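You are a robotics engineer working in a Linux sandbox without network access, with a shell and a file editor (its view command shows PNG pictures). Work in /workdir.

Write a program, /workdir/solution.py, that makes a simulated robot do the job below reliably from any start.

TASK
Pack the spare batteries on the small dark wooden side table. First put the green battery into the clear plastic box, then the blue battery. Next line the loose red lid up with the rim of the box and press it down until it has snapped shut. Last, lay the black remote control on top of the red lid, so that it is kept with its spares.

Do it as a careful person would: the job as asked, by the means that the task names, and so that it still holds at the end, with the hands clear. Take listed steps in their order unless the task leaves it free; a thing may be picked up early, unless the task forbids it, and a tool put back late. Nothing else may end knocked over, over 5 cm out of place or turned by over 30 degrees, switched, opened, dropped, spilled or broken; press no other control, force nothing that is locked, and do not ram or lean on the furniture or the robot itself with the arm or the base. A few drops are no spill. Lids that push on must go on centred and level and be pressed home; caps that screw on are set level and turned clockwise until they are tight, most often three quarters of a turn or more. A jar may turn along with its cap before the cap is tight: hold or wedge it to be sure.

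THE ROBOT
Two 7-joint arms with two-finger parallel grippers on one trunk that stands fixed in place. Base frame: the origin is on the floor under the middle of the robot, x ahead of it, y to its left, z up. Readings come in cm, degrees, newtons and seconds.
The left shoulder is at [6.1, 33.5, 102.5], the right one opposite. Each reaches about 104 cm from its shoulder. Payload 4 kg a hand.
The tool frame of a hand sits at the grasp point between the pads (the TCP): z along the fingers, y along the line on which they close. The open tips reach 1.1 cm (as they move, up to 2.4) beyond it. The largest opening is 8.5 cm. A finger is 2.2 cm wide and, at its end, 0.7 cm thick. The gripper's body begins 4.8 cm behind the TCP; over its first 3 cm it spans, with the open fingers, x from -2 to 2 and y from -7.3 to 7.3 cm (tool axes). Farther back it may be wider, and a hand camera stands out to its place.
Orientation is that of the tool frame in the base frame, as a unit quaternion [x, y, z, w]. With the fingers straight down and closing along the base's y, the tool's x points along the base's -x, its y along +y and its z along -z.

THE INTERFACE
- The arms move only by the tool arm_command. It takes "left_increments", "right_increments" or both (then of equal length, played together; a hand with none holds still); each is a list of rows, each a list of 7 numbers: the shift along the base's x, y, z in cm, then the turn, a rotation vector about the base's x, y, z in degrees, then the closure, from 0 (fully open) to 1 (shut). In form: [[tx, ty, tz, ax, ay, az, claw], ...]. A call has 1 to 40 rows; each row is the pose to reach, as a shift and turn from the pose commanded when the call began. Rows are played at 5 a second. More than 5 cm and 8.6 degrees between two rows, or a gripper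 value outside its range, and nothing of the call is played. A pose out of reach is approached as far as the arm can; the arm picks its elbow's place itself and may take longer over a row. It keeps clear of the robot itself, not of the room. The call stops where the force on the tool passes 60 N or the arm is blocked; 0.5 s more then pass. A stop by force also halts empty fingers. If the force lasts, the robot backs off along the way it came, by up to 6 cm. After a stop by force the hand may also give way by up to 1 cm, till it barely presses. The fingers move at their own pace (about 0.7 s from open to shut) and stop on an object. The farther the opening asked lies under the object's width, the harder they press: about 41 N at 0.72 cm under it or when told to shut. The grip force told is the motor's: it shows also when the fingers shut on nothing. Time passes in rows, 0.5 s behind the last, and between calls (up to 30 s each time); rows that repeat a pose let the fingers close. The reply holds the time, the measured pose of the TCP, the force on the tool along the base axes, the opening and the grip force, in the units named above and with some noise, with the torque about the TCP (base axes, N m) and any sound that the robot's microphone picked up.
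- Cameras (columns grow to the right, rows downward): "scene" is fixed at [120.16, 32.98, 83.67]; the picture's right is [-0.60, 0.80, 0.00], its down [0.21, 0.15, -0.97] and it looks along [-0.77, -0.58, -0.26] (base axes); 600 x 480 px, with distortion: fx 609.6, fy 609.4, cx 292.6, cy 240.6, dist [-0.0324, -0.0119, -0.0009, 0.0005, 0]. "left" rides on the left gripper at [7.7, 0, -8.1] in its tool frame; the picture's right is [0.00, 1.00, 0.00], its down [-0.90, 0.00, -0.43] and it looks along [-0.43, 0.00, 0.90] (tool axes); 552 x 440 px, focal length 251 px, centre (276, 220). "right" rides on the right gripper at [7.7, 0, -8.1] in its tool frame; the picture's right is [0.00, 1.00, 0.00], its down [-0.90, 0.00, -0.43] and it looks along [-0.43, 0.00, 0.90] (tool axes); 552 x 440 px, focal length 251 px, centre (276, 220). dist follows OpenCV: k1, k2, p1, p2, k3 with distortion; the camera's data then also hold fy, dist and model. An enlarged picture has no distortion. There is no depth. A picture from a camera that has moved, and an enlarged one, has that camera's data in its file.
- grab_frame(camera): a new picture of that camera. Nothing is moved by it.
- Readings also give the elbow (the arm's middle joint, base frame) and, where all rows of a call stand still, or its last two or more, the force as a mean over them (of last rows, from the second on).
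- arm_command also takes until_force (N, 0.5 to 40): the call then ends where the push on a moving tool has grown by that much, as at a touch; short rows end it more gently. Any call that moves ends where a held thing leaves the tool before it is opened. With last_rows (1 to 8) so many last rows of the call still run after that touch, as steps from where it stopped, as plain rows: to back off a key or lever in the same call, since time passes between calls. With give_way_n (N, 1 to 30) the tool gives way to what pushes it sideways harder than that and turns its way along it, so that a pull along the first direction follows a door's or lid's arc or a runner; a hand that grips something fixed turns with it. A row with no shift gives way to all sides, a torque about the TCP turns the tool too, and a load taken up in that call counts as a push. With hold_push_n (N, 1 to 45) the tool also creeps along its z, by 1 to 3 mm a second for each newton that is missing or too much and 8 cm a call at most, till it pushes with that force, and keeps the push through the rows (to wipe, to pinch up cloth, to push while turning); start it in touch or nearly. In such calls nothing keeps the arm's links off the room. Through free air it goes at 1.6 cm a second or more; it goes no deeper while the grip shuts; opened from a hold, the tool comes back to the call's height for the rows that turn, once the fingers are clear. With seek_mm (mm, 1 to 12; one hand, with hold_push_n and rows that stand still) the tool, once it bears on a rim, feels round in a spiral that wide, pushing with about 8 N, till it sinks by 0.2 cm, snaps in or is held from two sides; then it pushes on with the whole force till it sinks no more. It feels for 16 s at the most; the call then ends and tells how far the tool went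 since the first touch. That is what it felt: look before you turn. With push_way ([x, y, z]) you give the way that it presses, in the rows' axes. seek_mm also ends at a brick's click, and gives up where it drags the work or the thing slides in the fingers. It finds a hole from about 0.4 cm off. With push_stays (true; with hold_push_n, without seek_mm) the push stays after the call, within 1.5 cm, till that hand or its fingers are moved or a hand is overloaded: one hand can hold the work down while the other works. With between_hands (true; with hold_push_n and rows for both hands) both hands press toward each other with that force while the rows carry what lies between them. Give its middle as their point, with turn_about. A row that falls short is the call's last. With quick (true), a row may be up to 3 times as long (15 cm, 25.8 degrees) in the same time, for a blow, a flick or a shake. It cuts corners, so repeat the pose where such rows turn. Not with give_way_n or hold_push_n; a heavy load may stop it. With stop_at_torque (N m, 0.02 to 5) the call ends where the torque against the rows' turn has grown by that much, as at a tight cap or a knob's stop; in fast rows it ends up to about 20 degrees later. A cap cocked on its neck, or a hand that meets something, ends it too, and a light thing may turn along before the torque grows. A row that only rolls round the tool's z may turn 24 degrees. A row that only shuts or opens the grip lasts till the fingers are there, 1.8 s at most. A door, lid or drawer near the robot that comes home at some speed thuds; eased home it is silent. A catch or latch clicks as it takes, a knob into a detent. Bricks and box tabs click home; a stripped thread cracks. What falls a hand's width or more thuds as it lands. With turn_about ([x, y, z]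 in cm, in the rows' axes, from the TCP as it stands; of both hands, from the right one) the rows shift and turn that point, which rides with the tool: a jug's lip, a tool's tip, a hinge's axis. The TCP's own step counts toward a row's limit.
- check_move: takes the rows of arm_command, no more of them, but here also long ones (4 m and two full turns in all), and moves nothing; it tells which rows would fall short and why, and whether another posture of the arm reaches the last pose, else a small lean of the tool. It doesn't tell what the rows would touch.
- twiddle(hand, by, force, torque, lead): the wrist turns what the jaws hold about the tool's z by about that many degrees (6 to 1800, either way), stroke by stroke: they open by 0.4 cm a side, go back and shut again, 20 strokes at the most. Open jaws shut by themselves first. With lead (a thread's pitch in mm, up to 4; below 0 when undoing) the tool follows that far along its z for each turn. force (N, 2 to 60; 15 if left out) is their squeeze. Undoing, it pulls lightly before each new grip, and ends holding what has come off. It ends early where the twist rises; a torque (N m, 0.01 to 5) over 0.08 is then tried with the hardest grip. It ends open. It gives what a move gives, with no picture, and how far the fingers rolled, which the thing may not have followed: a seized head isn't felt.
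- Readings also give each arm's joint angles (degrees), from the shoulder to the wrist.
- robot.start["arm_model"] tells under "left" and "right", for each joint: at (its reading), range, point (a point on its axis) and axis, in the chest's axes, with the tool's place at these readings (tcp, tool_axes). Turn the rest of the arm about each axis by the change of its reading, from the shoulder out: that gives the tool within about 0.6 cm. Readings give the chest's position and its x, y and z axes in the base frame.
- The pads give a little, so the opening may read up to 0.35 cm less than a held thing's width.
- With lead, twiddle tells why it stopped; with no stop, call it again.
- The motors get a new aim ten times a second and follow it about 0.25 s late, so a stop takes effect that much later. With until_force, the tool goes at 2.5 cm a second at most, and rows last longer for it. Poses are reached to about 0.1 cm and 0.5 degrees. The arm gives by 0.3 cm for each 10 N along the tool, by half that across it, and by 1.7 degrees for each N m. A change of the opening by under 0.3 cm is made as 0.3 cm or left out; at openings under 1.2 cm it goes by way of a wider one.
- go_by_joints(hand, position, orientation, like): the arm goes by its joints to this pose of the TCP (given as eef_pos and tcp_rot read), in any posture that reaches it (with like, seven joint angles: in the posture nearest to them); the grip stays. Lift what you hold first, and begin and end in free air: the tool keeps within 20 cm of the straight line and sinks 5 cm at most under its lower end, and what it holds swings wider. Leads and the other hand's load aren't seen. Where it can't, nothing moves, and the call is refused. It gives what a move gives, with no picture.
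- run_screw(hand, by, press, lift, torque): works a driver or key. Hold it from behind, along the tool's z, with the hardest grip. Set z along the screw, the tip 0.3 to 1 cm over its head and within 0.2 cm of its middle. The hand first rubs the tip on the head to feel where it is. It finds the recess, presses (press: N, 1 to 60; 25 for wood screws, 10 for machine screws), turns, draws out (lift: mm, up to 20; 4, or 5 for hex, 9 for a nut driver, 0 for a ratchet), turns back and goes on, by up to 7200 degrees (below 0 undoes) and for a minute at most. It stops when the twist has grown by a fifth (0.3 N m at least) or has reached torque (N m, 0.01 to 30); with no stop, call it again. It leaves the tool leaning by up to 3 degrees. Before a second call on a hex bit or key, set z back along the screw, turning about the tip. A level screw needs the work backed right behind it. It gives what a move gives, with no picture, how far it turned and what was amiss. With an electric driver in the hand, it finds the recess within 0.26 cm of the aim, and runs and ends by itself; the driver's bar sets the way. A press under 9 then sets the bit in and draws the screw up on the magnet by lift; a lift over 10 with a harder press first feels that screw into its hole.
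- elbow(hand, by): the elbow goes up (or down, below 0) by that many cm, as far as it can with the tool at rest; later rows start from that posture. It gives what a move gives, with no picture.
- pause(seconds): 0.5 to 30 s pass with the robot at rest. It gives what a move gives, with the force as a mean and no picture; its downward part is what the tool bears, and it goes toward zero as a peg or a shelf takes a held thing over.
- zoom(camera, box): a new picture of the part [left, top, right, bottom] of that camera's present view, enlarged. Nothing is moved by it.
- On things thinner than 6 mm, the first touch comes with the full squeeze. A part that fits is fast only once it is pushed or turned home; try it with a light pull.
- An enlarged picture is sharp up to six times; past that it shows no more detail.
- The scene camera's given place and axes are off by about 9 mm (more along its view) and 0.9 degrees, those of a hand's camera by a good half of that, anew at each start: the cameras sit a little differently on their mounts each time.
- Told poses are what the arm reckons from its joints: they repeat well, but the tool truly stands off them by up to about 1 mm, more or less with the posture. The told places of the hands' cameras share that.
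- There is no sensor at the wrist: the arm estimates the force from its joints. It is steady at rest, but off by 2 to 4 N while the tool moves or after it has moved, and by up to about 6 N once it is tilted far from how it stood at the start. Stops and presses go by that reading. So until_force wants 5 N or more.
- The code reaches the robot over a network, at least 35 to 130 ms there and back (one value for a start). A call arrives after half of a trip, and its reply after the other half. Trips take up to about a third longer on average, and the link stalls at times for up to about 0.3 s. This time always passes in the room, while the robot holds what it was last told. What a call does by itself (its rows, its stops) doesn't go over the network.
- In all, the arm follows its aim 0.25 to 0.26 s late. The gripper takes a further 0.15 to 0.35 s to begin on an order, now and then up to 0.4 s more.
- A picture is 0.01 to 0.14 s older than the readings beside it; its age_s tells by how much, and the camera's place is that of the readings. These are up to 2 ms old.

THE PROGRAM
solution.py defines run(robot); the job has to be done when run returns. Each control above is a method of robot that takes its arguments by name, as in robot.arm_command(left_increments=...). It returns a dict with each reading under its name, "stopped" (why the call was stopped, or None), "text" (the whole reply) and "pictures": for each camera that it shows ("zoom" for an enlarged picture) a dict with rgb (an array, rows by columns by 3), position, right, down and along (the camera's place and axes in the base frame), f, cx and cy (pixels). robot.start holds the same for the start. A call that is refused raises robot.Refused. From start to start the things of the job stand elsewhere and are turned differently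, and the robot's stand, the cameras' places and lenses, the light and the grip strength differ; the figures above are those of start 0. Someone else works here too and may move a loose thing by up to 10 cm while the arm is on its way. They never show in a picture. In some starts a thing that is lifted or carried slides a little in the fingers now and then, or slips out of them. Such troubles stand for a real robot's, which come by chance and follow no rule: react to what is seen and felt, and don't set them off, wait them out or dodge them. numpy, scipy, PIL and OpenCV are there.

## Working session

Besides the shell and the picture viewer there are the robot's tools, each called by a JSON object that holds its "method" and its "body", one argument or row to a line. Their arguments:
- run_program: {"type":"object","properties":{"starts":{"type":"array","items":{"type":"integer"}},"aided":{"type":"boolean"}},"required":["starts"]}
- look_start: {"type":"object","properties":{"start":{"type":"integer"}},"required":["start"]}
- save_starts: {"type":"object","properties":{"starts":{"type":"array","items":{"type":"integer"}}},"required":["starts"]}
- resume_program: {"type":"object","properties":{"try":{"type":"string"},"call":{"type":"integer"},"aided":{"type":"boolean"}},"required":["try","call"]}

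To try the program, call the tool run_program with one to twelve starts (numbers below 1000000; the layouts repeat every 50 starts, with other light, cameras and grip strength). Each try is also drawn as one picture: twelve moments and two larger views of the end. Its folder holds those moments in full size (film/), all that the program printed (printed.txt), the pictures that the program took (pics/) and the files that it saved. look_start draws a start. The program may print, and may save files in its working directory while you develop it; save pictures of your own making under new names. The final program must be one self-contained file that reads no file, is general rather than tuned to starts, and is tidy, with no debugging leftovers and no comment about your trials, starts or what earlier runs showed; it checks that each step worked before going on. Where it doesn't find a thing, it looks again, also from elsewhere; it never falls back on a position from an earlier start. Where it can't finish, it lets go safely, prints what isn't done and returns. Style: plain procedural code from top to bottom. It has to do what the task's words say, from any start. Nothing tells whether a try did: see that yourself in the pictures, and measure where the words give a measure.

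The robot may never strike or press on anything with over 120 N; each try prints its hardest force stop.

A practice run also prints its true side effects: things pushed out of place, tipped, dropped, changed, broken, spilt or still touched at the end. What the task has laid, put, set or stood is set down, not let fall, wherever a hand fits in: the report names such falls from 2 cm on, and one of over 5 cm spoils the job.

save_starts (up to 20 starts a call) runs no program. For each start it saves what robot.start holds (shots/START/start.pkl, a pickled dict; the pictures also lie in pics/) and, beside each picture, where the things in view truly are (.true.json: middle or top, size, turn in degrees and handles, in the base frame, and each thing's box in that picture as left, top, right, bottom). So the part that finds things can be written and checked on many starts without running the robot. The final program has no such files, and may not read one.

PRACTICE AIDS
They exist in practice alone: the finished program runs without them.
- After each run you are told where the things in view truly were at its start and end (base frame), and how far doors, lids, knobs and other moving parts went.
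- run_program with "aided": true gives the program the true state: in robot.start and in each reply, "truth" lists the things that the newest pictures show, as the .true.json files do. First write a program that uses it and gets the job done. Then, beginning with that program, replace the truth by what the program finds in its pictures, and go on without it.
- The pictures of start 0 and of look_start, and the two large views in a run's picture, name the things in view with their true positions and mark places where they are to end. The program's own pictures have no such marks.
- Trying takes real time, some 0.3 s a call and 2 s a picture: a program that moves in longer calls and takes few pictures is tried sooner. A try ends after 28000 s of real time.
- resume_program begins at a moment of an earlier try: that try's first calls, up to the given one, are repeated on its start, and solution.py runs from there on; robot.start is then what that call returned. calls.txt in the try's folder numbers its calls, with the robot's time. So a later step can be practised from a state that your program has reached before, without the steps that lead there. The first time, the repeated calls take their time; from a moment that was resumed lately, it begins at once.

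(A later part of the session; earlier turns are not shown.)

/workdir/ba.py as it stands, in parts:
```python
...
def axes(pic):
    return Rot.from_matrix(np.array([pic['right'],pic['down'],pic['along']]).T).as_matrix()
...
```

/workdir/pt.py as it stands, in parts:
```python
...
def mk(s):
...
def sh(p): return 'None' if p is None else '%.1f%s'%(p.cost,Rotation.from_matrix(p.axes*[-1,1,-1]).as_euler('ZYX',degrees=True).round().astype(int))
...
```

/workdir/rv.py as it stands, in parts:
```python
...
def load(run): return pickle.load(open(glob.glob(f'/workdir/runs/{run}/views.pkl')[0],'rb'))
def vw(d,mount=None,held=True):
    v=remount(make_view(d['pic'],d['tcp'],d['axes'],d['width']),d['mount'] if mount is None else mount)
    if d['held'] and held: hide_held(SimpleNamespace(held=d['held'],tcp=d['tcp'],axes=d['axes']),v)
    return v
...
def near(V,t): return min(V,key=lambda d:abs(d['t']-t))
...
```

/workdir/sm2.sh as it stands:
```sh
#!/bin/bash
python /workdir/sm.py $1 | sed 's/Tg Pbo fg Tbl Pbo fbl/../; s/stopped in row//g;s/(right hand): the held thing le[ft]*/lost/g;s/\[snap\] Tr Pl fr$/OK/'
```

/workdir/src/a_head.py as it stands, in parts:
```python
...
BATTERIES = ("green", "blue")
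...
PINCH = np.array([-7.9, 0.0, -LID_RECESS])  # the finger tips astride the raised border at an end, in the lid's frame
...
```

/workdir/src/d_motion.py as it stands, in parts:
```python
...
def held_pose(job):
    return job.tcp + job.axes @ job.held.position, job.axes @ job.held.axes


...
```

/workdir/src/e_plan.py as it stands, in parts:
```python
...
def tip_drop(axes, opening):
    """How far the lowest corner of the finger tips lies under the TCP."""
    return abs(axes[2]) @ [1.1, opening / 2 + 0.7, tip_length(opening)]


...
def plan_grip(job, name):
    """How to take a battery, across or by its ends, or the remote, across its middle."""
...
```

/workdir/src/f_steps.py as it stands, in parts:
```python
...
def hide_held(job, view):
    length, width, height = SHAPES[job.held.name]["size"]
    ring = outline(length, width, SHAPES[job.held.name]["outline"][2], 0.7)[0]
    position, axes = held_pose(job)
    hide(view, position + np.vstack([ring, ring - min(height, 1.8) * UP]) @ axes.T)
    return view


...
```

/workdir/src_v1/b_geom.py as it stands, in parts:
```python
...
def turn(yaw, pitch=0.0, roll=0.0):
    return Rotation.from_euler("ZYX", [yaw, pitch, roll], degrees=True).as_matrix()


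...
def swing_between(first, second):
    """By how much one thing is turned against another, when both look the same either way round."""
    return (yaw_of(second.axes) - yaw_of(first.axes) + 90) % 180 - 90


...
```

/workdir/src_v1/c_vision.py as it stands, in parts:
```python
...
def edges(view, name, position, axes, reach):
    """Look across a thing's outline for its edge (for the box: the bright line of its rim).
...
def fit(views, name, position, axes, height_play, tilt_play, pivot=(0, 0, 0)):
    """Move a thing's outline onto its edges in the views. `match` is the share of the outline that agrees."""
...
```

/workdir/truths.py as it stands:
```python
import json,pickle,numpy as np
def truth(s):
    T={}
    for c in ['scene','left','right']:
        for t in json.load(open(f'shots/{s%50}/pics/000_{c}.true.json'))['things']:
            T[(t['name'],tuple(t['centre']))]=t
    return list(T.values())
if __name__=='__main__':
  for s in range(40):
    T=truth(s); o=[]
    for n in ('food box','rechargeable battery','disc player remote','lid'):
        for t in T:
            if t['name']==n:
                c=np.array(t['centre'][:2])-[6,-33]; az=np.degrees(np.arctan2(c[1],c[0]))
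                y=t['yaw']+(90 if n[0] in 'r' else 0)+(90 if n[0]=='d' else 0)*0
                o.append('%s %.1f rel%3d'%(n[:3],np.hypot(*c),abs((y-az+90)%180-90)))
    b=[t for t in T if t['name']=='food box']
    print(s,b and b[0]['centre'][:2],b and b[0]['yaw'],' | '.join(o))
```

```bash
cd /workdir && ./sm2.sh 035; cut -c1-210 runs/035_start38/log.txt | sed -n 1,150p
```

```text
38 314.4 Tg fetch_nearerg SURVEY Tg put_on_table LEAVE fg .. fl ? pinch put_on_table fl ? pinch seat put_on_table fbo fl ? pinch seat fl press [snap stops so far: 1] {278.3 heard: snap stops so far: 1  15 (ri} Tr Pl fr
88 315.3 Tg fetch_nearerg SURVEY Tg put_on_table LEAVE fg .. fl pinch put_on_table fl ? pinch seat put_on_table fbo fl pinch seat fl press [snap stops so far: 1] {279.7 heard: snap stops so far: 1  15 (ri} Tr Pl fr
138 277.0 Tg fetch_nearerg SURVEY Tg put_on_table LEAVE fg .. fl pinch put_on_table fl pinch seat fl press [snap stops so far: 1] {240.7 heard: snap stops so far: 1  15 (ri} Tr Pl fr
   2.3 . 8 l [37.97 30.04 92.95] [ 0.1 -0.2 -0.1] F [ 0 0 -1] w 8.51 j [-59 117 21 54 151]
  11.3 . 0 r [ 62.49 -11.03 81.6 ] [-179.8 9.6 0.1] F [0 0 1] w 8.51 j [ 1 80 4 44 -26]
  11.3 > survey
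  12.5  . 3 r [ 62.49 -10.96 81.57] [179.7 10.2 0.1] F [2 0 1] w 8.51 j [ 1 81 5 43 -27]
  15.3  . 11 r [ 64.5 -16.96 74.17] [115.1 -7.9 -8.2] F [2 0 1] w 8.51 j [ 6 79 -22 42 -60]
  18.2  . 11 r [ 59.69 -10.99 72.2 ] [180. 15.2 -0.1] F [2 0 1] w 8.51 j [ 6 94 6 20 -31]
  21.0  . 11 r [62.63 -6.83 74.3 ] [-114.9 -3.3 10. ] F [0 1 1] w 8.51 j [-12 70 27 51 19]
  23.5  . 9 r [ 65.48 -15.69 67.57] [-165.2 3. -12.1] F [0 0 1] w 8.51 j [-16 69 4 43 4]
  23.5 < calibrate [ 0.26 -0.39 1.03 0.1 -0.15 0.53] (1.0s)
  23.5 < locate lid [ 59.48 -20.32 49.23] yaw 89.9 tilt 4.0 m 1.00 ERR [-0.02 -0.02 0.08] -0.1 (tilt 4) (0.3s)
  23.5 < locate green [86.14 5.69 48.66] yaw 64.9 tilt 0.0 m 0.97 ERR [-0.06 0.29 0.26] -0.1 (tilt 0) (0.1s)
  23.5 < locate blue [71.02 -8.17 48.48] yaw 0.4 tilt 0.0 m 0.99 ERR [0.02 0.03 0.08] 0.4 (tilt 0) (0.1s)
  23.5 < locate remote [61.92 3.12 48.82] yaw 78.2 tilt 0.0 m 0.97 ERR [-0.08 0.02 0.02] 0.2 (tilt 0) (0.3s)
  23.5 < locate box [ 82. -17.69 53.02] yaw 94.3 tilt 0.0 m 0.98 ERR [-0. 0.01 -0.08] 0.3 (tilt 0) (0.3s)
  23.5 > pack_battery green
  23.5  > take green
  23.5   < plan_grip None (0.0s)
  23.5  > fetch_nearer green
  26.6   . 1 r [ 65.43 -15.7 68.48] [-165. 3. -12.] F [1 0 1] w 8.51 j [-17 69 4 44 4]
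  29.1   . 10 r [ 37.97 -30.04 93.04] [-165.3 0.2 0.1] F [0 0 0] w 8.51 j [-16 118 4 51 5]
  38.8   . 0 l [62.48 10.97 81.6 ] [179.8 10.1 -0.1] F [-1 -1 1] w 8.51 j [ 1 81 5 43 -26]
  38.8   > survey
  40.0    . 3 l [62.47 11.06 81.62] [-179.6 10.1 0.3] F [-1 -2 0] w 8.51 j [ 1 81 4 43 -26]
  42.8    . 11 l [64.51 16.94 74.17] [-115.1 -8. 7.9] F [-2 0 1] w 8.51 j [ 6 78 -21 43 -60]
  45.6    . 11 l [59.7 10.95 72.1 ] [179.9 14.8 -0. ] F [0 0 1] w 8.51 j [ 6 94 6 21 -31]
  48.5    . 11 l [62.63 6.83 74.39] [115.1 -3.3 -9.9] F [0 0 0] w 8.51 j [-12 70 27 52 19]
  50.9    . 9 l [65.45 15.75 67.54] [165.2 3.5 11.8] F [-1 0 0] w 8.51 j [-16 70 4 42 3]
  50.9   < calibrate [-0.19 -0.59 0.97 0.46 -0.54 -0.33] (1.1s)
  50.9   > take green
  50.9    < plan_grip cost 4.70 [85.22 6.34 50.29] [155. 35. 4.] open 6.4 (0.0s)
  54.5    . 10 l [82.45 7.96 54.75] [154.8 34.8 4.1] F [ 0 -2 0] w 6.44 j [-19 48 11 10 14]
  54.5    < locate green [86.22 5.34 48.31] yaw 64.9 tilt 0.0 m 1.00 ERR [ 0.02 -0.06 -0.09] -0.1 (tilt 0) (0.1s)
  55.4    . 1 l [82.62 7.64 54.78] [154.8 34.8 4.1] F [-1 -1 0] w 6.44 j [-19 47 11 11 14]
  58.1    . 10 l [85.31 5.98 51. ] [154.6 35.2 3.6] F [ 1 -1 -1] w 6.44 j [-22 27 11 20 17]
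  61.3    . 13 l [85.4 6.01 49.12] [154.7 35.2 3.8] F [-1 1 1] w 6.44 j [-23 21 10 22 19]
  62.1    . 1 l [85.34 6.07 49.42] [154.8 35.1 3.8] F [-1 0 0] w 6.44 j [-23 22 11 21 19]
  63.7    . 1 l [85.42 6.06 49.51] [154.7 35.2 3.7] F [-1 1 0] w 5.04 j [-23 22 11 21 19]
  65.7    . 6 l [82.63 7.76 53.96] [154.7 35.2 3.7] F [-1 -2 1] w 5.04 j [-19 46 11 10 14]
  65.7   > put_on_table
  65.7    < plan_nearer cost 1.90 [71.63 -0.46 50.37] [125. 35. 4.] open 6.4 (0.3s)
  69.5    . 15 l [71.69 -0.5 59.21] [125.1 35.4 3.9] F [-1 0 0] w 5.04 j [-38 63 24 14 36]
  70.3    . 1 l [71.58 -0.5 59.36] [124.3 35.1 3.6] F [-2 0 -1] w 5.04 j [-37 63 24 15 36]
  74.0    . 16 l [71.7 -0.5 51.37] [124.8 35.1 3.6] F [-1 -2 1] w 4.99 j [-39 55 26 14 41]
  76.0    . 7 l [71.71 -0.44 50.29] [124.8 35.1 3.6] F [-1 0 -1] w 4.99 j [-40 53 26 14 42]
  77.2    . 1 l [71.71 -0.44 50.29] [124.8 35.1 3.6] F [-1 0 -1] w 6.39 j [-40 53 26 14 42]
  78.9    . 6 l [71.65 -0.43 59.27] [124.8 35.1 3.6] F [-2 0 0] w 6.39 j [-37 64 24 14 36]
  78.9   > leave_safely
  79.9    . 1 l [71.71 -0.44 60.3 ] [124.8 35.1 3.6] F [-3 0 0] w 6.39 j [-37 64 23 15 36]
  83.4   . 14 l [37.95 30.06 93. ] [125.1 -0.2 0.2] F [-1 0 0] w 6.39 j [-38 118 11 52 38]
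  83.4  > find green
  87.3   . 17 r [71.57 -7.88 61.99] [-165.4 20. -0.1] F [0 1 0] w 8.51 j [ -3 69 15 20 -19]
  89.2   . 6 r [68.25 4.62 61.98] [-165.4 20. -0.1] F [0 0 2] w 8.51 j [ 2 61 11 26 -29]
  89.2   < locate green [72.07 -1.33 48.45] yaw 33.2 tilt 0.0 m 1.00 ERR [-0.03 -0.03 0.05] 0.2 (tilt 0) (0.0s)
  89.2   < locate box [ 82. -17.68 53.08] yaw 94.2 tilt 0.0 m 0.98 ERR [ 0. 0.02 -0.02] 0.2 (tilt 0) (0.1s)
  89.2  > take green
  89.2   < plan_grip cost 0.48 [71.81 -1.5 49.96] [-147. 15. 0.] open 2.8 (0.0s)
  91.4   . 7 r [70.61 -2.29 55.27] [-146.4 15. 0.1] F [1 0 0] w 2.81 j [-12 53 17 30 0]
  91.4   < locate green [72.01 -1.35 48.44] yaw 33.2 tilt 0.0 m 1.00 ERR [-0.09 -0.05 0.04] 0.2 (tilt 0) (0.1s)
  92.3   . 1 r [70.59 -2.27 55.27] [-147. 15. 0.] F [1 0 0] w 2.81 j [-12 53 17 30 0]
  94.9   . 10 r [71.68 -1.53 50.65] [-146.5 14.9 0. ] F [2 0 0] w 2.81 j [-13 42 17 33 2]
  97.6   . 13 r [71.75 -1.55 49.55] [-146.5 14.9 0. ] F [0 0 2] w 2.81 j [-13 40 17 33 2] TOUCH
  98.4   . 1 r [71.79 -1.53 49.78] [-146.4 15. 0.1] F [1 1 0] w 2.81 j [-13 41 17 33 2]
 100.3   . 1 r [71.7 -1.52 49.79] [-146.5 15. -0. ] F [2 1 0] w 1.4 j [-13 41 17 33 2]
 102.0   . 6 r [70.55 -2.36 55.07] [-146.4 15. 0.1] F [1 0 1] w 1.4 j [-12 53 17 30 0]
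 102.0  > put box
 102.0   < plan_into_box cost 5.90 [ 81.85 -15.02 50.47] [-176. 24. -14.] open 2.1 (0.8s)
 106.2   . 14 r [ 81.85 -14.99 59.43] [-175.8 24.1 -14.2] F [1 1 0] w 1.4 j [-20 50 9 24 1]
 106.2   < locate box [ 81.97 -17.75 53.04] yaw 94.4 tilt 0.0 m 1.00 ERR [-0.03 -0.05 -0.06] 0.4 (tilt 0) (0.2s)
 107.3   . 1 r [ 81.8 -15.08 59.27] [-175.9 24. -14.2] F [1 1 1] w 1.4 j [-20 50 9 24 1]
 111.0   . 14 r [ 81.81 -15.03 52.52] [-175.6 24. -13.8] F [2 1 1] w 1.4 j [-20 42 9 23 3]
 115.2   . 22 r [ 81.86 -15.09 50.45] [-175.6 23.9 -13.6] F [1 0 2] w 1.4 j [-20 38 9 24 4] TOUCH
 116.4   . 1 r [ 81.77 -15.08 50.44] [-175.6 23.9 -13.6] F [1 0 1] w 2.12 j [-20 38 9 23 4]
 118.2   . 6 r [ 81.73 -15.11 59.4 ] [-175.6 23.9 -13.6] F [1 0 1] w 2.12 j [-19 50 8 24 1]
 118.2  > find green
 119.7   . 5 r [ 80.71 -21.33 62.68] [-175.5 19.9 -0.1] F [0 0 2] w 8.51 j [ -4 53 10 30 -11]
 121.6   . 6 r [79.67 -8.33 62.72] [-175.4 19.9 -0.1] F [0 1 1] w 8.51 j [ 0 44 8 37 -22]
 121.6   < locate green [ 82.37 -14.43 48.94] yaw 8.8 tilt 0.0 m 1.00 ERR [-0.03 0.07 0.14] -0.2 (tilt 0) (0.0s)
 121.6   < locate box [ 81.99 -17.71 53.08] yaw 94.2 tilt 0.0 m 0.96 ERR [-0.01 -0.01 -0.02] 0.2 (tilt 0) (0.1s)
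 121.6 > pack_battery blue
 121.6  > take blue
 121.6   < plan_grip cost 0.14 [70.93 -8.18 49.6 ] [-180. 5. 0.] open 2.8 (0.0s)
 123.8   . 7 r [70.48 -8.2 55.12] [-179.6 5.2 0.2] F [0 0 1] w 2.76 j [ -2 43 5 47 -24]
 123.8   < locate blue [70.89 -8.17 48.34] yaw 0.3 tilt 0.0 m 0.94 ERR [-0.11 0.03 -0.06] 0.3 (tilt 0) (0.1s)
 124.7   . 1 r [70.33 -8.18 55.05] [-179.6 5.2 0.2] F [0 0 0] w 2.76 j [ -2 43 5 46 -24]
 127.3   . 10 r [70.79 -8.19 50.23] [-179.7 5. -0.3] F [ 1 -1 1] w 2.76 j [ -2 35 4 47 -24]
 129.7   . 13 r [70.83 -8.14 49.45] [-179.7 4.6 -0.3] F [1 0 1] w 2.76 j [ -2 32 4 49 -23] TOUCH
 130.5   . 1 r [70.85 -8.14 49.67] [-179.8 4.6 -0.3] F [0 0 0] w 2.76 j [ -2 33 4 48 -23]
 131.8   . 1 r [70.85 -8.14 49.67] [-179.7 4.6 -0.3] F [1 0 0] w 1.4 j [ -2 33 4 48 -23]
 133.6   . 6 r [70.31 -8.17 55.15] [-179.8 4.6 -0.3] F [1 0 0] w 1.4 j [ -2 43 4 47 -24]
 133.6  > put box
 133.6   < plan_into_box cost 5.92 [ 82.16 -20.43 50.57] [-176. 24. 14.] open 2.1 (0.9s)
 137.8   . 14 r [ 82.15 -20.43 59.3 ] [-175.8 24.3 14.1] F [2 0 1] w 1.4 j [ 14 45 12 32 -31]
 137.8   < locate box [ 81.96 -17.81 52.99] yaw 94.3 tilt 0.0 m 1.00 ERR [-0.04 -0.11 -0.11] 0.3 (tilt 0) (0.2s)
 138.9   . 1 r [ 82.18 -20.59 59.47] [-175.8 23.7 14.1] F [2 0 1] w 1.4 j [ 14 45 12 33 -30]
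 142.3   . 14 r [ 82.1 -20.45 52.62] [-175.5 24.3 13.5] F [1 1 0] w 1.4 j [ 15 38 12 31 -32]
 146.2   . 22 r [ 82.16 -20.41 50.68] [-175.5 24.3 13.7] F [1 0 2] w 1.4 j [ 15 34 12 32 -32] TOUCH
 147.9   . 1 r [ 82.16 -20.41 50.68] [-175.5 24.3 13.7] F [1 0 2] w 2.12 j [ 15 34 12 32 -32]
 149.6   . 6 r [ 82.12 -20.4 59.45] [-175.5 24.3 13.7] F [1 0 0] w 2.12 j [ 14 46 12 32 -30]
 149.6  > find blue
 151.2   . 5 r [ 81. -27.35 63.13] [-175.3 19.8 0.4] F [1 1 1] w 8.51 j [-6 54 10 30 -6]
 153.0   . 6 r [ 79.98 -14.4 63.2 ] [-175.5 20.2 -0.1] F [2 0 1] w 8.51 j [ -1 51 9 32 -17]
 153.0   < locate blue [ 82.95 -20.95 48.86] yaw 1.6 tilt 0.0 m 1.00 ERR [-0.05 0.05 0.06] 0.6 (tilt 0) (0.0s)
 153.0   < locate box [ 81.96 -17.71 53.03] yaw 94.4 tilt 0.0 m 0.96 ERR [-0.04 -0.01 -0.07] 0.4 (tilt 0) (0.1s)
 153.0 > shut_box
 153.0  > find lid
 155.7   . 9 r [ 62.43 -26.51 62.92] [-135.5 19.8 -0.1] F [1 2 1] w 8.51 j [-22 95 29 9 24]
 157.9   . 8 r [ 52.85 -21.79 62.9 ] [-95.6 20.3 0.1] F [ 0 -1 0] w 8.51 j [-36 101 44 19 50]
 157.9   < locate lid [ 59.44 -20.26 49.21] yaw 90.2 tilt 3.3 m 1.00 ERR [-0.06 0.04 0.06] 0.2 (tilt 4) (0.2s)
 157.9   < locate None (0.2s)
 157.9  > pinch_lid
 157.9   < plan_pinch cost 3.54 [ 59.4 -12.49 51.67] [-180. 0. -3.] open 2.6 (0.1s)
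 161.9   . 14 r [ 59.37 -12.85 56.6 ] [-179.7 0. -3.2] F [1 0 0] w 2.6 j [ -5 76 4 30 -21]
 161.9   < locate lid [ 59.5 -20.3 49.2] yaw 89.9 tilt 3.9 m 1.00 ERR [-0. 0. 0.05] -0.1 (tilt 4) (0.1s)
 162.9   . 1 r [ 59.45 -12.75 56.74] [179.9 -0. -3.2] F [ 1 -1 1] w 2.6 j [ -5 75 4 30 -21]
 165.2   . 9 r [ 59.56 -12.54 52.32] [179.9 -0.1 -3.7] F [0 0 0] w 2.6 j [ -5 72 4 28 -20]
 167.5   . 7 r [ 59.69 -12.52 51.64] [179.9 -0. -3.7] F [1 0 2] w 2.6 j [ -5 71 4 28 -20] TOUCH
 168.2   . 1 r [ 59.63 -12.55 51.61] [179.9 -0. -3.7] F [1 0 4] w 2.6 j [ -5 71 4 28 -20]
 170.2   . 1 r [ 59.64 -12.53 51.68] [179.9 -0. -3.7] F [2 0 6] w 1.2 j [ -5 71 4 28 -20]
 172.0   . 6 r [ 59.61 -12.58 59.19] [179.9 -0.2 -3.7] F [-1 0 0] w 1.2 j [ -6 76 3 32 -20]
 172.0  > put_on_table
 174.3   . 9 r [60.32 -9.02 59.29] [-179.8 0.2 0.2] F [ 1 -1 0] w 1.2 j [ -2 70 3 38 -26]
 175.1   . 1 r [60.45 -8.91 59.39] [-179.8 -0.3 0.1] F [1 0 0] w 1.2 j [ -2 69 3 39 -26]
 178.5   . 14 r [60.37 -8.93 52.73] [-179.8 0.1 -0.3] F [0 0 1] w 1.2 j [ -2 65 3 34 -25]
 180.4   . 7 r [60.33 -8.91 51.78] [-179.8 0.1 -0.3] F [0 0 1] w 1.2 j [ -2 64 3 34 -25]
 181.6   . 1 r [60.34 -8.91 51.78] [-179.8 0.1 -0.3] F [0 0 1] w 2.6 j [ -2 64 3 34 -25]
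 183.4   . 6 r [60.36 -8.96 59.37] [-179.8 0.1 -0.3] F [ 0 -1 0] w 2.6 j [ -2 70 3 38 -25]
 183.4  > find lid
 185.5   . 8 r [ 54.46 -20.37 63.44] [140.2 20.2 0. ] F [1 1 2] w 8.49 j [ 24 105 -13 8 -59]
 187.4   . 6 r [ 62.93 -10.34 63.33] [140.1 19.9 0.1] F [1 0 1] w 8.49 j [ 28 78 -15 30 -64]
 187.4   < locate lid [ 60.22 -16.8 49.75] yaw 90.3 tilt 0.6 m 1.00 ERR [-0.08 -0. 0.1 ] 0.3 (tilt 0) (0.2s)
 187.4   < locate None (0.2s)
 187.4  > pinch_lid
 187.4   < plan_pinch cost 11.85 [ 60.24 -24.7 51.99] [-180. -24. 0.] open 2.6 (0.2s)
 190.8   . 11 r [ 60.2 -24.8 56.99] [-179.6 -24. -0.4] F [-1 -1 1] w 2.6 j [-2 39 -2 77 -6]
 190.8   < locate lid [ 60.24 -16.81 49.74] yaw 90.3 tilt 0.2 m 1.00 ERR [-0.06 -0.01 0.09] 0.3 (tilt 0) (0.1s)
 191.8   . 1 r [ 60.3 -24.69 57.02] [-179.8 -24.1 0.2] F [ 0 -1 1] w 2.6 j [-1 38 -1 78 -6]
 194.2   . 9 r [ 60.27 -24.68 52.64] [-179.8 -24.1 0.2] F [0 0 0] w 2.6 j [-1 32 -2 78 -6]
 196.4   . 7 r [ 60.3 -24.66 51.9 ] [-179.8 -24. 0.1] F [ 0 -1 0] w 2.6 j [-1 30 -2 78 -6] TOUCH
 197.2   . 1 r [ 60.34 -24.66 51.88] [-179.8 -24.1 0.1] F [-1 -1 4] w 2.6 j [-1 30 -2 78 -6]
 198.6   . 1 r [ 60.39 -24.65 51.93] [-179.8 -23.9 0.3] F [0 1 5] w 1.2 j [-1 30 -2 78 -6]
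 200.1   . 5 r [ 60.17 -24.68 59.09] [-179.8 -24. 0.1] F [-1 0 0] w 1.2 j [-1 41 -1 78 -6]
 200.1  > seat_lid
 205.7   . 25 r [80.24 -9.46 61.43] [-41.4 -29.3 0.1] F [1 0 1] w 1.2 j [ 4 18 27 61 98]
 208.3   . 10 r [83.62 -9.65 59.55] [ 4.7 -30.8 -0.1] F [1 1 2] w 1.2 j [ -9 46 39 23 137]
 208.3   > put_on_table
 212.5    . 17 r [61.73 -9.05 59.47] [ -9. -23.8 -2.8] F [2 2 2] w 1.2 j [15 88 36 9 97]
 213.2    . 1 r [61.72 -8.99 59.35] [ -9.3 -23.9 -2.1] F [1 1 2] w 1.2 j [15 88 36 8 97]
 216.4    . 13 r [61.79 -8.93 52.9 ] [ -9.6 -23.6 -2.5] F [1 0 1] w 1.2 j [16 83 36 6 94]
 218.4    . 7 r [61.79 -8.94 51.98] [ -9.4 -23.6 -2.5] F [1 0 2] w 1.2 j [17 82 35 6 94]
 219.7    . 1 r [61.79 -8.95 51.98] [ -9.4 -23.6 -2.5] F [1 0 2] w 2.6 j [17 82 35 6 94]
```

View /workdir/runs/035_start38/film.png

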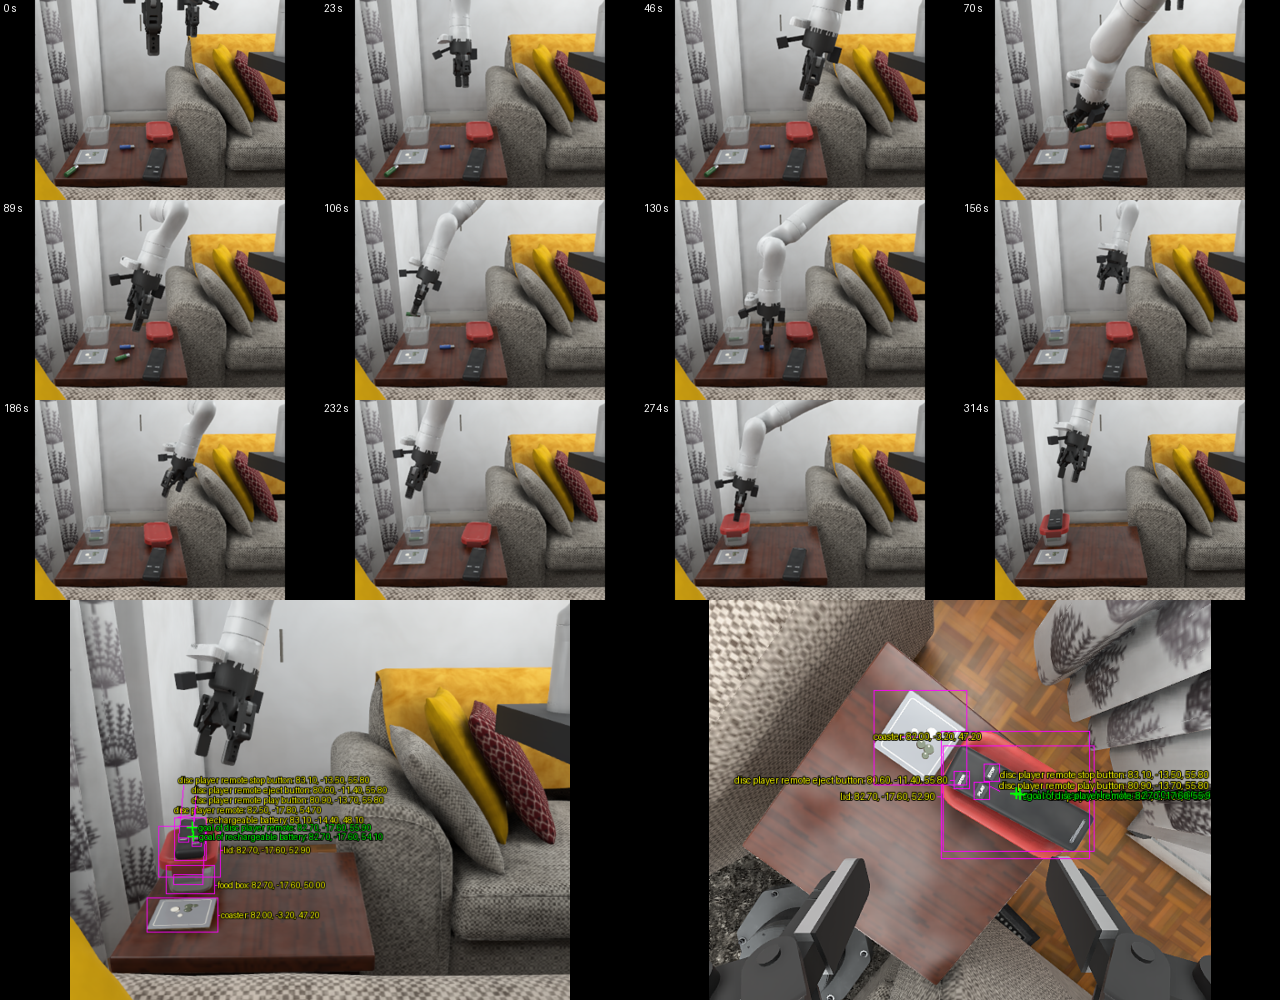

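```bash
cd /workdir && cut -c1-200 runs/035_start38/log.txt | sed -n 151,215p; cat rv.py; cat > q.py <<'E'
from pt import *
job=mk(32)
for n in BATTERIES:
    p=plan_grip(job,n); print(sh(p), 'lowest tip over table', p.position[2]-max(tip_drop(p.axes,p.opening),tip_drop(p.axes,p.held.width))-47)
E
python q.py
```

```text
 221.3    . 5 r [61.77 -8.95 59.42] [ -9.4 -23.6 -2.5] F [1 1 2] w 2.6 j [14 88 35 9 98]
 221.3   > find box
 225.5    . 18 r [ 69.53 -14.16 63.63] [-149. 1.9 -0.8] F [1 0 1] w 8.51 j [ 12 54 -17 52 24]
 229.0    . 15 r [ 75.07 -18.02 66.59] [110.6 20. -0. ] F [0 0 1] w 8.51 j [ 47 36 -30 67 -82]
 231.7    . 10 r [ 80.94 -10.86 66.76] [170.6 20.1 -0. ] F [1 1 1] w 8.51 j [ 32 42 -27 46 -21]
 231.7    < locate box [ 81.98 -17.71 53.02] yaw 94.3 tilt 0.0 m 1.00 ERR [-0.02 -0.01 -0.08] 0.3 (tilt 0) (0.1s)
 231.7  > find lid
 234.5   . 10 r [ 55.31 -21.4 63.35] [150.8 19.8 -0. ] F [1 0 2] w 8.51 j [ 20 107 -36 1 -22]
 236.3   . 6 r [ 61.72 -10.06 63.3 ] [150.4 20.3 0.1] F [1 0 0] w 8.51 j [ 37 85 -39 26 -35]
 236.3   < locate lid [ 60.37 -16.8 49.71] yaw 79.8 tilt 1.1 m 1.00 ERR [-0.03 0. 0.06] -0.2 (tilt 0) (0.2s)
 236.3   < locate None (0.2s)
 236.3  > pinch_lid
 236.3   < plan_pinch cost 5.16 [61.96 -9.06 51.95] [170. 20. 0.] open 2.6 (0.3s)
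 238.8   . 6 r [61.96 -9.14 57. ] [170.1 20.1 -0.2] F [1 1 0] w 2.6 j [ 20 86 -34 9 -15]
 238.8   < locate lid [ 60.39 -16.81 49.71] yaw 79.9 tilt 0.8 m 1.00 ERR [-0.01 -0.01 0.06] -0.1 (tilt 0) (0.1s)
 239.8   . 1 r [62. -9.09 56.93] [169.8 19.8 0.3] F [0 0 0] w 2.6 j [ 22 85 -34 10 -15]
 242.2   . 9 r [62.05 -8.98 52.69] [169.8 19.8 0.2] F [1 1 2] w 2.6 j [ 20 81 -35 8 -16]
 244.2   . 7 r [62.01 -8.99 51.86] [169.8 19.8 0.3] F [0 0 5] w 2.65 j [ 20 80 -35 8 -16]
 244.9   . 1 r [62.04 -8.97 51.83] [169.8 19.8 0.4] F [-1 -1 8] w 2.65 j [ 20 80 -35 8 -16]
 246.4   . 1 r [62.25 -8.91 51.94] [170. 20.4 -0.4] F [-1 0 10] w 1.2 j [ 19 81 -35 6 -15]
 248.0   . 5 r [61.96 -9.02 58.92] [170.1 20.1 -0. ] F [-1 0 0] w 1.2 j [ 22 87 -33 10 -15]
 248.0  > seat_lid
 251.7   . 16 r [ 78.38 -10.03 59.48] [-175.9 26.7 0. ] F [2 0 1] w 1.2 j [ 20 59 -28 18 -1]
 253.2   . 3 r [80.42 -9.98 59.65] [-175.6 26.9 -0.5] F [2 2 1] w 1.2 j [ 20 53 -28 22 -1]
 254.2   . 2 r [80.49 -9.94 58.62] [-175.5 27. -0.5] F [2 1 2] w 1.2 j [ 20 52 -28 22 -1]
 255.0   . 1 r [80.36 -9.95 58.51] [-175.3 26.8 0.1] F [2 0 2] w 1.2 j [ 21 52 -28 22 -2]
 256.7   . 6 r [80.41 -9.97 57.12] [-175.8 26.9 -0.5] F [1 0 1] w 1.2 j [ 21 51 -28 21 -2]
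 258.3   . 5 r [81.27 -9.87 57.32] [-175.9 26.9 -0.4] F [2 1 1] w 1.2 j [ 22 48 -28 23 -3]
 260.5   . 8 r [82.02 -9.85 56.54] [-175.3 21.7 -0.3] F [0 1 0] w 1.2 j [ 24 34 -26 37 -6]
 261.9   . 1 r [82.02 -9.86 56.52] [-175.3 21.2 -0.4] F [0 1 0] w 1.79 j [ 24 33 -26 38 -6]
 262.9   . 2 r [82. -9.83 59.41] [-175.3 21.2 -0.4] F [1 0 1] w 1.79 j [ 24 37 -26 38 -5]
 262.9  > find lid
 264.9   . 7 r [ 80.96 -24.33 67.97] [-175.4 20.2 0.2] F [1 0 2] w 8.49 j [ 18 57 -27 35 13]
 266.7   . 6 r [ 79.87 -11.41 67.99] [-175.4 20.2 0.2] F [0 0 1] w 8.51 j [ 23 51 -25 39 -2]
 266.7   < locate lid [ 82.49 -17.65 53.97] yaw 94.3 tilt 1.3 m 1.00 ERR [-0.01 0.05 0.02] 0.3 (tilt 0) (0.2s)
 266.7  > press_lid
 269.0   . 7 r [ 81.87 -17.71 59.05] [-175. 14.8 -0. ] F [1 1 2] w 0.0 j [ 22 32 -25 48 1]
 269.0   < locate lid [ 82.46 -17.71 53.93] yaw 94.5 tilt 0.3 m 1.00 ERR [-0.04 -0.01 -0.02] 0.5 (tilt 0) (0.1s)
 270.1   . 1 r [ 81.86 -17.75 59.23] [-175.6 14.8 -0. ] F [1 2 1] w 0.0 j [ 22 32 -25 48 0]
 271.7   . 5 r [ 81.75 -17.8 56.81] [-175. 15.2 0.1] F [1 1 1] w 0.0 j [ 21 31 -25 46 0]
 274.2   . 9 r [ 81.89 -17.75 56.07] [-175. 15.2 0.1] F [0 1 2] w 0.0 j [ 22 29 -24 46 0] TOUCH
 278.3   . 15 r [ 81.98 -17.73 55.93] [-174.9 16.6 -0.3] F [-1 0 4] w 0.0 j [ 20 32 -24 43 1] heard: snap stops so far: 1 stopped in row 15 (right hand): the arm was blocked; the commanded pose is now
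 279.0   . 1 r [ 81.95 -17.7 56.41] [-174.9 16.7 -0.3] F [0 0 1] w 0.0 j [ 20 34 -24 42 1] stops so far: 1
 281.3   . 9 r [ 82.04 -17.76 55.97] [-174.9 16.7 -0.3] F [1 0 2] w 0.0 j [ 20 32 -24 42 1] stops so far: 1 TOUCH
 282.5   . 3 r [ 81.87 -17.77 59.37] [-174.9 16.7 -0.3] F [1 1 0] w 0.0 j [ 20 37 -24 43 2] stops so far: 1
 282.5 > lay_remote
 282.5  > take remote
 282.5   < plan_grip cost 0.45 [61.92 3.12 49.2 ] [-102. 0. 0.] open 6.8 (0.0s)
 285.9   . 14 r [62.02 3.14 54.67] [-101.8 -0.3 -0.2] F [0 0 0] w 6.81 j [ 5 41 -6 52 48] stops so far: 1
 285.9   < locate remote [61.96 3.09 48.84] yaw 78.2 tilt 0.0 m 0.94 ERR [-0.04 -0.01 0.04] 0.2 (tilt 0) (0.1s)
 287.6   . 1 r [61.95 2.96 54.63] [-101.8 0.4 0.3] F [-1 0 1] w 6.81 j [ 5 44 -6 50 48] stops so far: 1
 290.9   . 10 r [61.92 3.22 50.04] [-101.8 -0.2 0. ] F [ 1 -1 1] w 6.81 j [ 5 36 -6 52 48] stops so far: 1
 294.0   . 13 r [62. 3.25 48.66] [-101.9 -0.2 0. ] F [-1 0 2] w 6.81 j [ 5 33 -6 52 47] stops so far: 1 TOUCH
 294.8   . 1 r [61.99 3.21 49.28] [-101.9 -0.1 -0.1] F [-1 0 1] w 6.81 j [ 5 34 -6 52 48] stops so far: 1
 296.0   . 1 r [61.99 3.22 49.27] [-101.8 -0.1 -0.1] F [-1 0 1] w 4.81 j [ 5 34 -6 52 48] stops so far: 1
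 297.7   . 6 r [61.92 3.26 54.77] [-101.8 -0.1 -0.1] F [ 0 1 -2] w 4.81 j [ 4 42 -6 52 48] stops so far: 1
 297.7  > put lid
 297.7   < plan_onto_lid cost 3.21 [ 82.12 -17.74 56.83] [-86. 0. 15.] open 6.2 (0.1s)
 301.9   . 18 r [ 75.38 -18.33 59.83] [-85.5 -0. 14.9] F [0 1 1] w 4.81 j [ 0 58 5 30 78] stops so far: 1
 301.9   < locate lid [ 82.5 -17.64 54.04] yaw 96.0 tilt 1.4 m 0.98 ERR [-0.2 -0.04 0.29] 2.0 (tilt 0) (0.2s)
 303.7   . 4 r [ 82.14 -17.66 59.84] [-84. -0.2 15.4] F [1 0 0] w 4.81 j [ 0 33 2 45 82] stops so far: 1
 304.9   . 3 r [ 82.19 -17.68 58.36] [-84. -0.1 15. ] F [ 1 -1 0] w 4.81 j [ 0 29 2 47 83] stops so far: 1
 307.6   . 19 r [ 82.17 -17.72 57.53] [-84. 0.5 14.4] F [1 0 3] w 4.81 j [-1 26 2 48 83] stops so far: 1 TOUCH
 308.8   . 1 r [ 82.15 -17.7 57.53] [-84. -0. 14.6] F [1 1 1] w 6.23 j [ 0 27 2 48 83] stops so far: 1
 309.8   . 2 r [ 82.12 -17.69 59.37] [-84. -0. 14.6] F [0 0 2] w 6.23 j [ 0 30 2 48 83] stops so far: 1
import pickle,glob,sys,time
exec(''.join(open(f).read() for f in sorted(glob.glob('/workdir/src/[a-f]_*.py'))))
np.set_printoptions(suppress=True,precision=2,linewidth=200)
def load(run): return pickle.load(open(glob.glob(f'/workdir/runs/{run}/views.pkl')[0],'rb'))
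def vw(d,mount=None,held=True):
    v=remount(make_view(d['pic'],d['tcp'],d['axes'],d['width']),d['mount'] if mount is None else mount)
    if d['held'] and held: hide_held(SimpleNamespace(held=d['held'],tcp=d['tcp'],axes=d['axes']),v)
    return v
def draw(d,names=()):
    v=vw(d); im=v.rgb[...,::-1].copy()
    cv2.drawContours(im,cv2.findContours((v.seen<.5).astype(np.uint8),cv2.RETR_LIST,cv2.CHAIN_APPROX_SIMPLE)[0],-1,(0,255,255),1)
    for n in names:
        th=d['things'][n]
        for p in project(v,th.position+(outline(*SHAPES[n]['outline'],.8)[0]-SHAPES[n]['depths'][0]*UP)@th.axes.T): cv2.circle(im,tuple(np.clip(p.round(),-999,999).astype(int)),1,(0,255,0),-1)
    cv2.putText(im,'%.1f'%d['t'],(5,18),0,.6,(0,255,0),2); return im
def sheet(ims,cols=3,f='pics/b.png'):
    while len(ims)%cols: ims.append(ims[0]*0)
    cv2.imwrite('/workdir/'+f,np.vstack([np.hstack(ims[i:i+cols]) for i in range(0,len(ims),cols)]))
def near(V,t): return min(V,key=lambda d:abs(d['t']-t))
if __name__=='__main__':
    ims=[]
    for a in sys.argv[1:]:
        run,ts,*n=a.split(':'); V=load(run); ims+=[draw(near(V,float(t)),n) for t in ts.split(',')]
    sheet(ims,min(3,len(ims)))
1.3[-152   25    0] lowest tip over table 0.534198419764266
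0.6[-145    0    0] lowest tip over table 0.14999999999999858
```

```bash
cd /workdir && python rv.py 035_start38:208.3,251.7:box 035_start88:$(grep -A3 -m1 '> seat_lid' runs/035_start88/log.txt | grep ' \. ' | tail -1 | awk '{print $1}'):box; grep -A5 -m1 '> seat_lid' runs/035_start138/log.txt | cut -c1-150; cat > q.py <<'E'
from rv import *
for run,t in (('035_start38',208.3),('035_start38',251.7)):
    d=near(load(run),t); job=SimpleNamespace(held=d['held'],tcp=d['tcp'],axes=d['axes'])
    view=vw(d,held=False); position,axes=held_pose(job)
    fits=[fit([view],'lid',position+(axes-g)@PINCH,g,.15,3.,PINCH) for g in (axes@turn(0,s) for s in (0,3.5,7,-3.5))]
    lid=max(fits,key=lambda o:o.match); print(lid.match,lid.position-position)
    job.held.position,job.held.axes=(lid.position-job.tcp)@job.axes,job.axes.T@lid.axes
    box=d['things']['box']; s=fit([hide_held(job,view)],'box',box.position,box.axes,.05,.05); print('box',s.match,s.position-box.position,swing_between(box,s),len(edges(view,'box',box.position,box.axes,.3)[0]))
E
python q.py
```

```text
 200.2  > seat_lid
 206.0   . 25 r [80.22 -9.5 61.34] [-41.7 -29.3 -0. ] F [1 2 0] w 1.2 j [ 4 17 27 62 98]
 208.5   . 10 r [83.63 -9.63 59.52] [ 4.6 -31. 0. ] F [-1 0 1] w 1.2 j [ -9 46 40 22 136]
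 210.3   . 4 r [80.21 -9.96 59.81] [ 5. -31. -1.7] F [-1 0 1] w 1.2 j [ -1 58 41 16 127]
 211.3   . 2 r [80.03 -9.89 58.58] [ 5.2 -31.2 -2.1] F [0 0 2] w 1.2 j [ 1 57 41 15 126]
 213.0   . 6 r [80.08 -9.96 57.24] [ 5.4 -30.8 -2.4] F [-1 1 2] w 1.2 j [ 0 55 41 16 126]
1.0 [ 0.18  0.03 -0.31]
box 0.3281853281853282 [-0.69 -0.15  0.01] 7.753455492484022 39
0.9285714285714286 [0.01 0.04 0.04]
box 1.0 [0.07 0.01 0.  ] 0.21418986320514932 54
```

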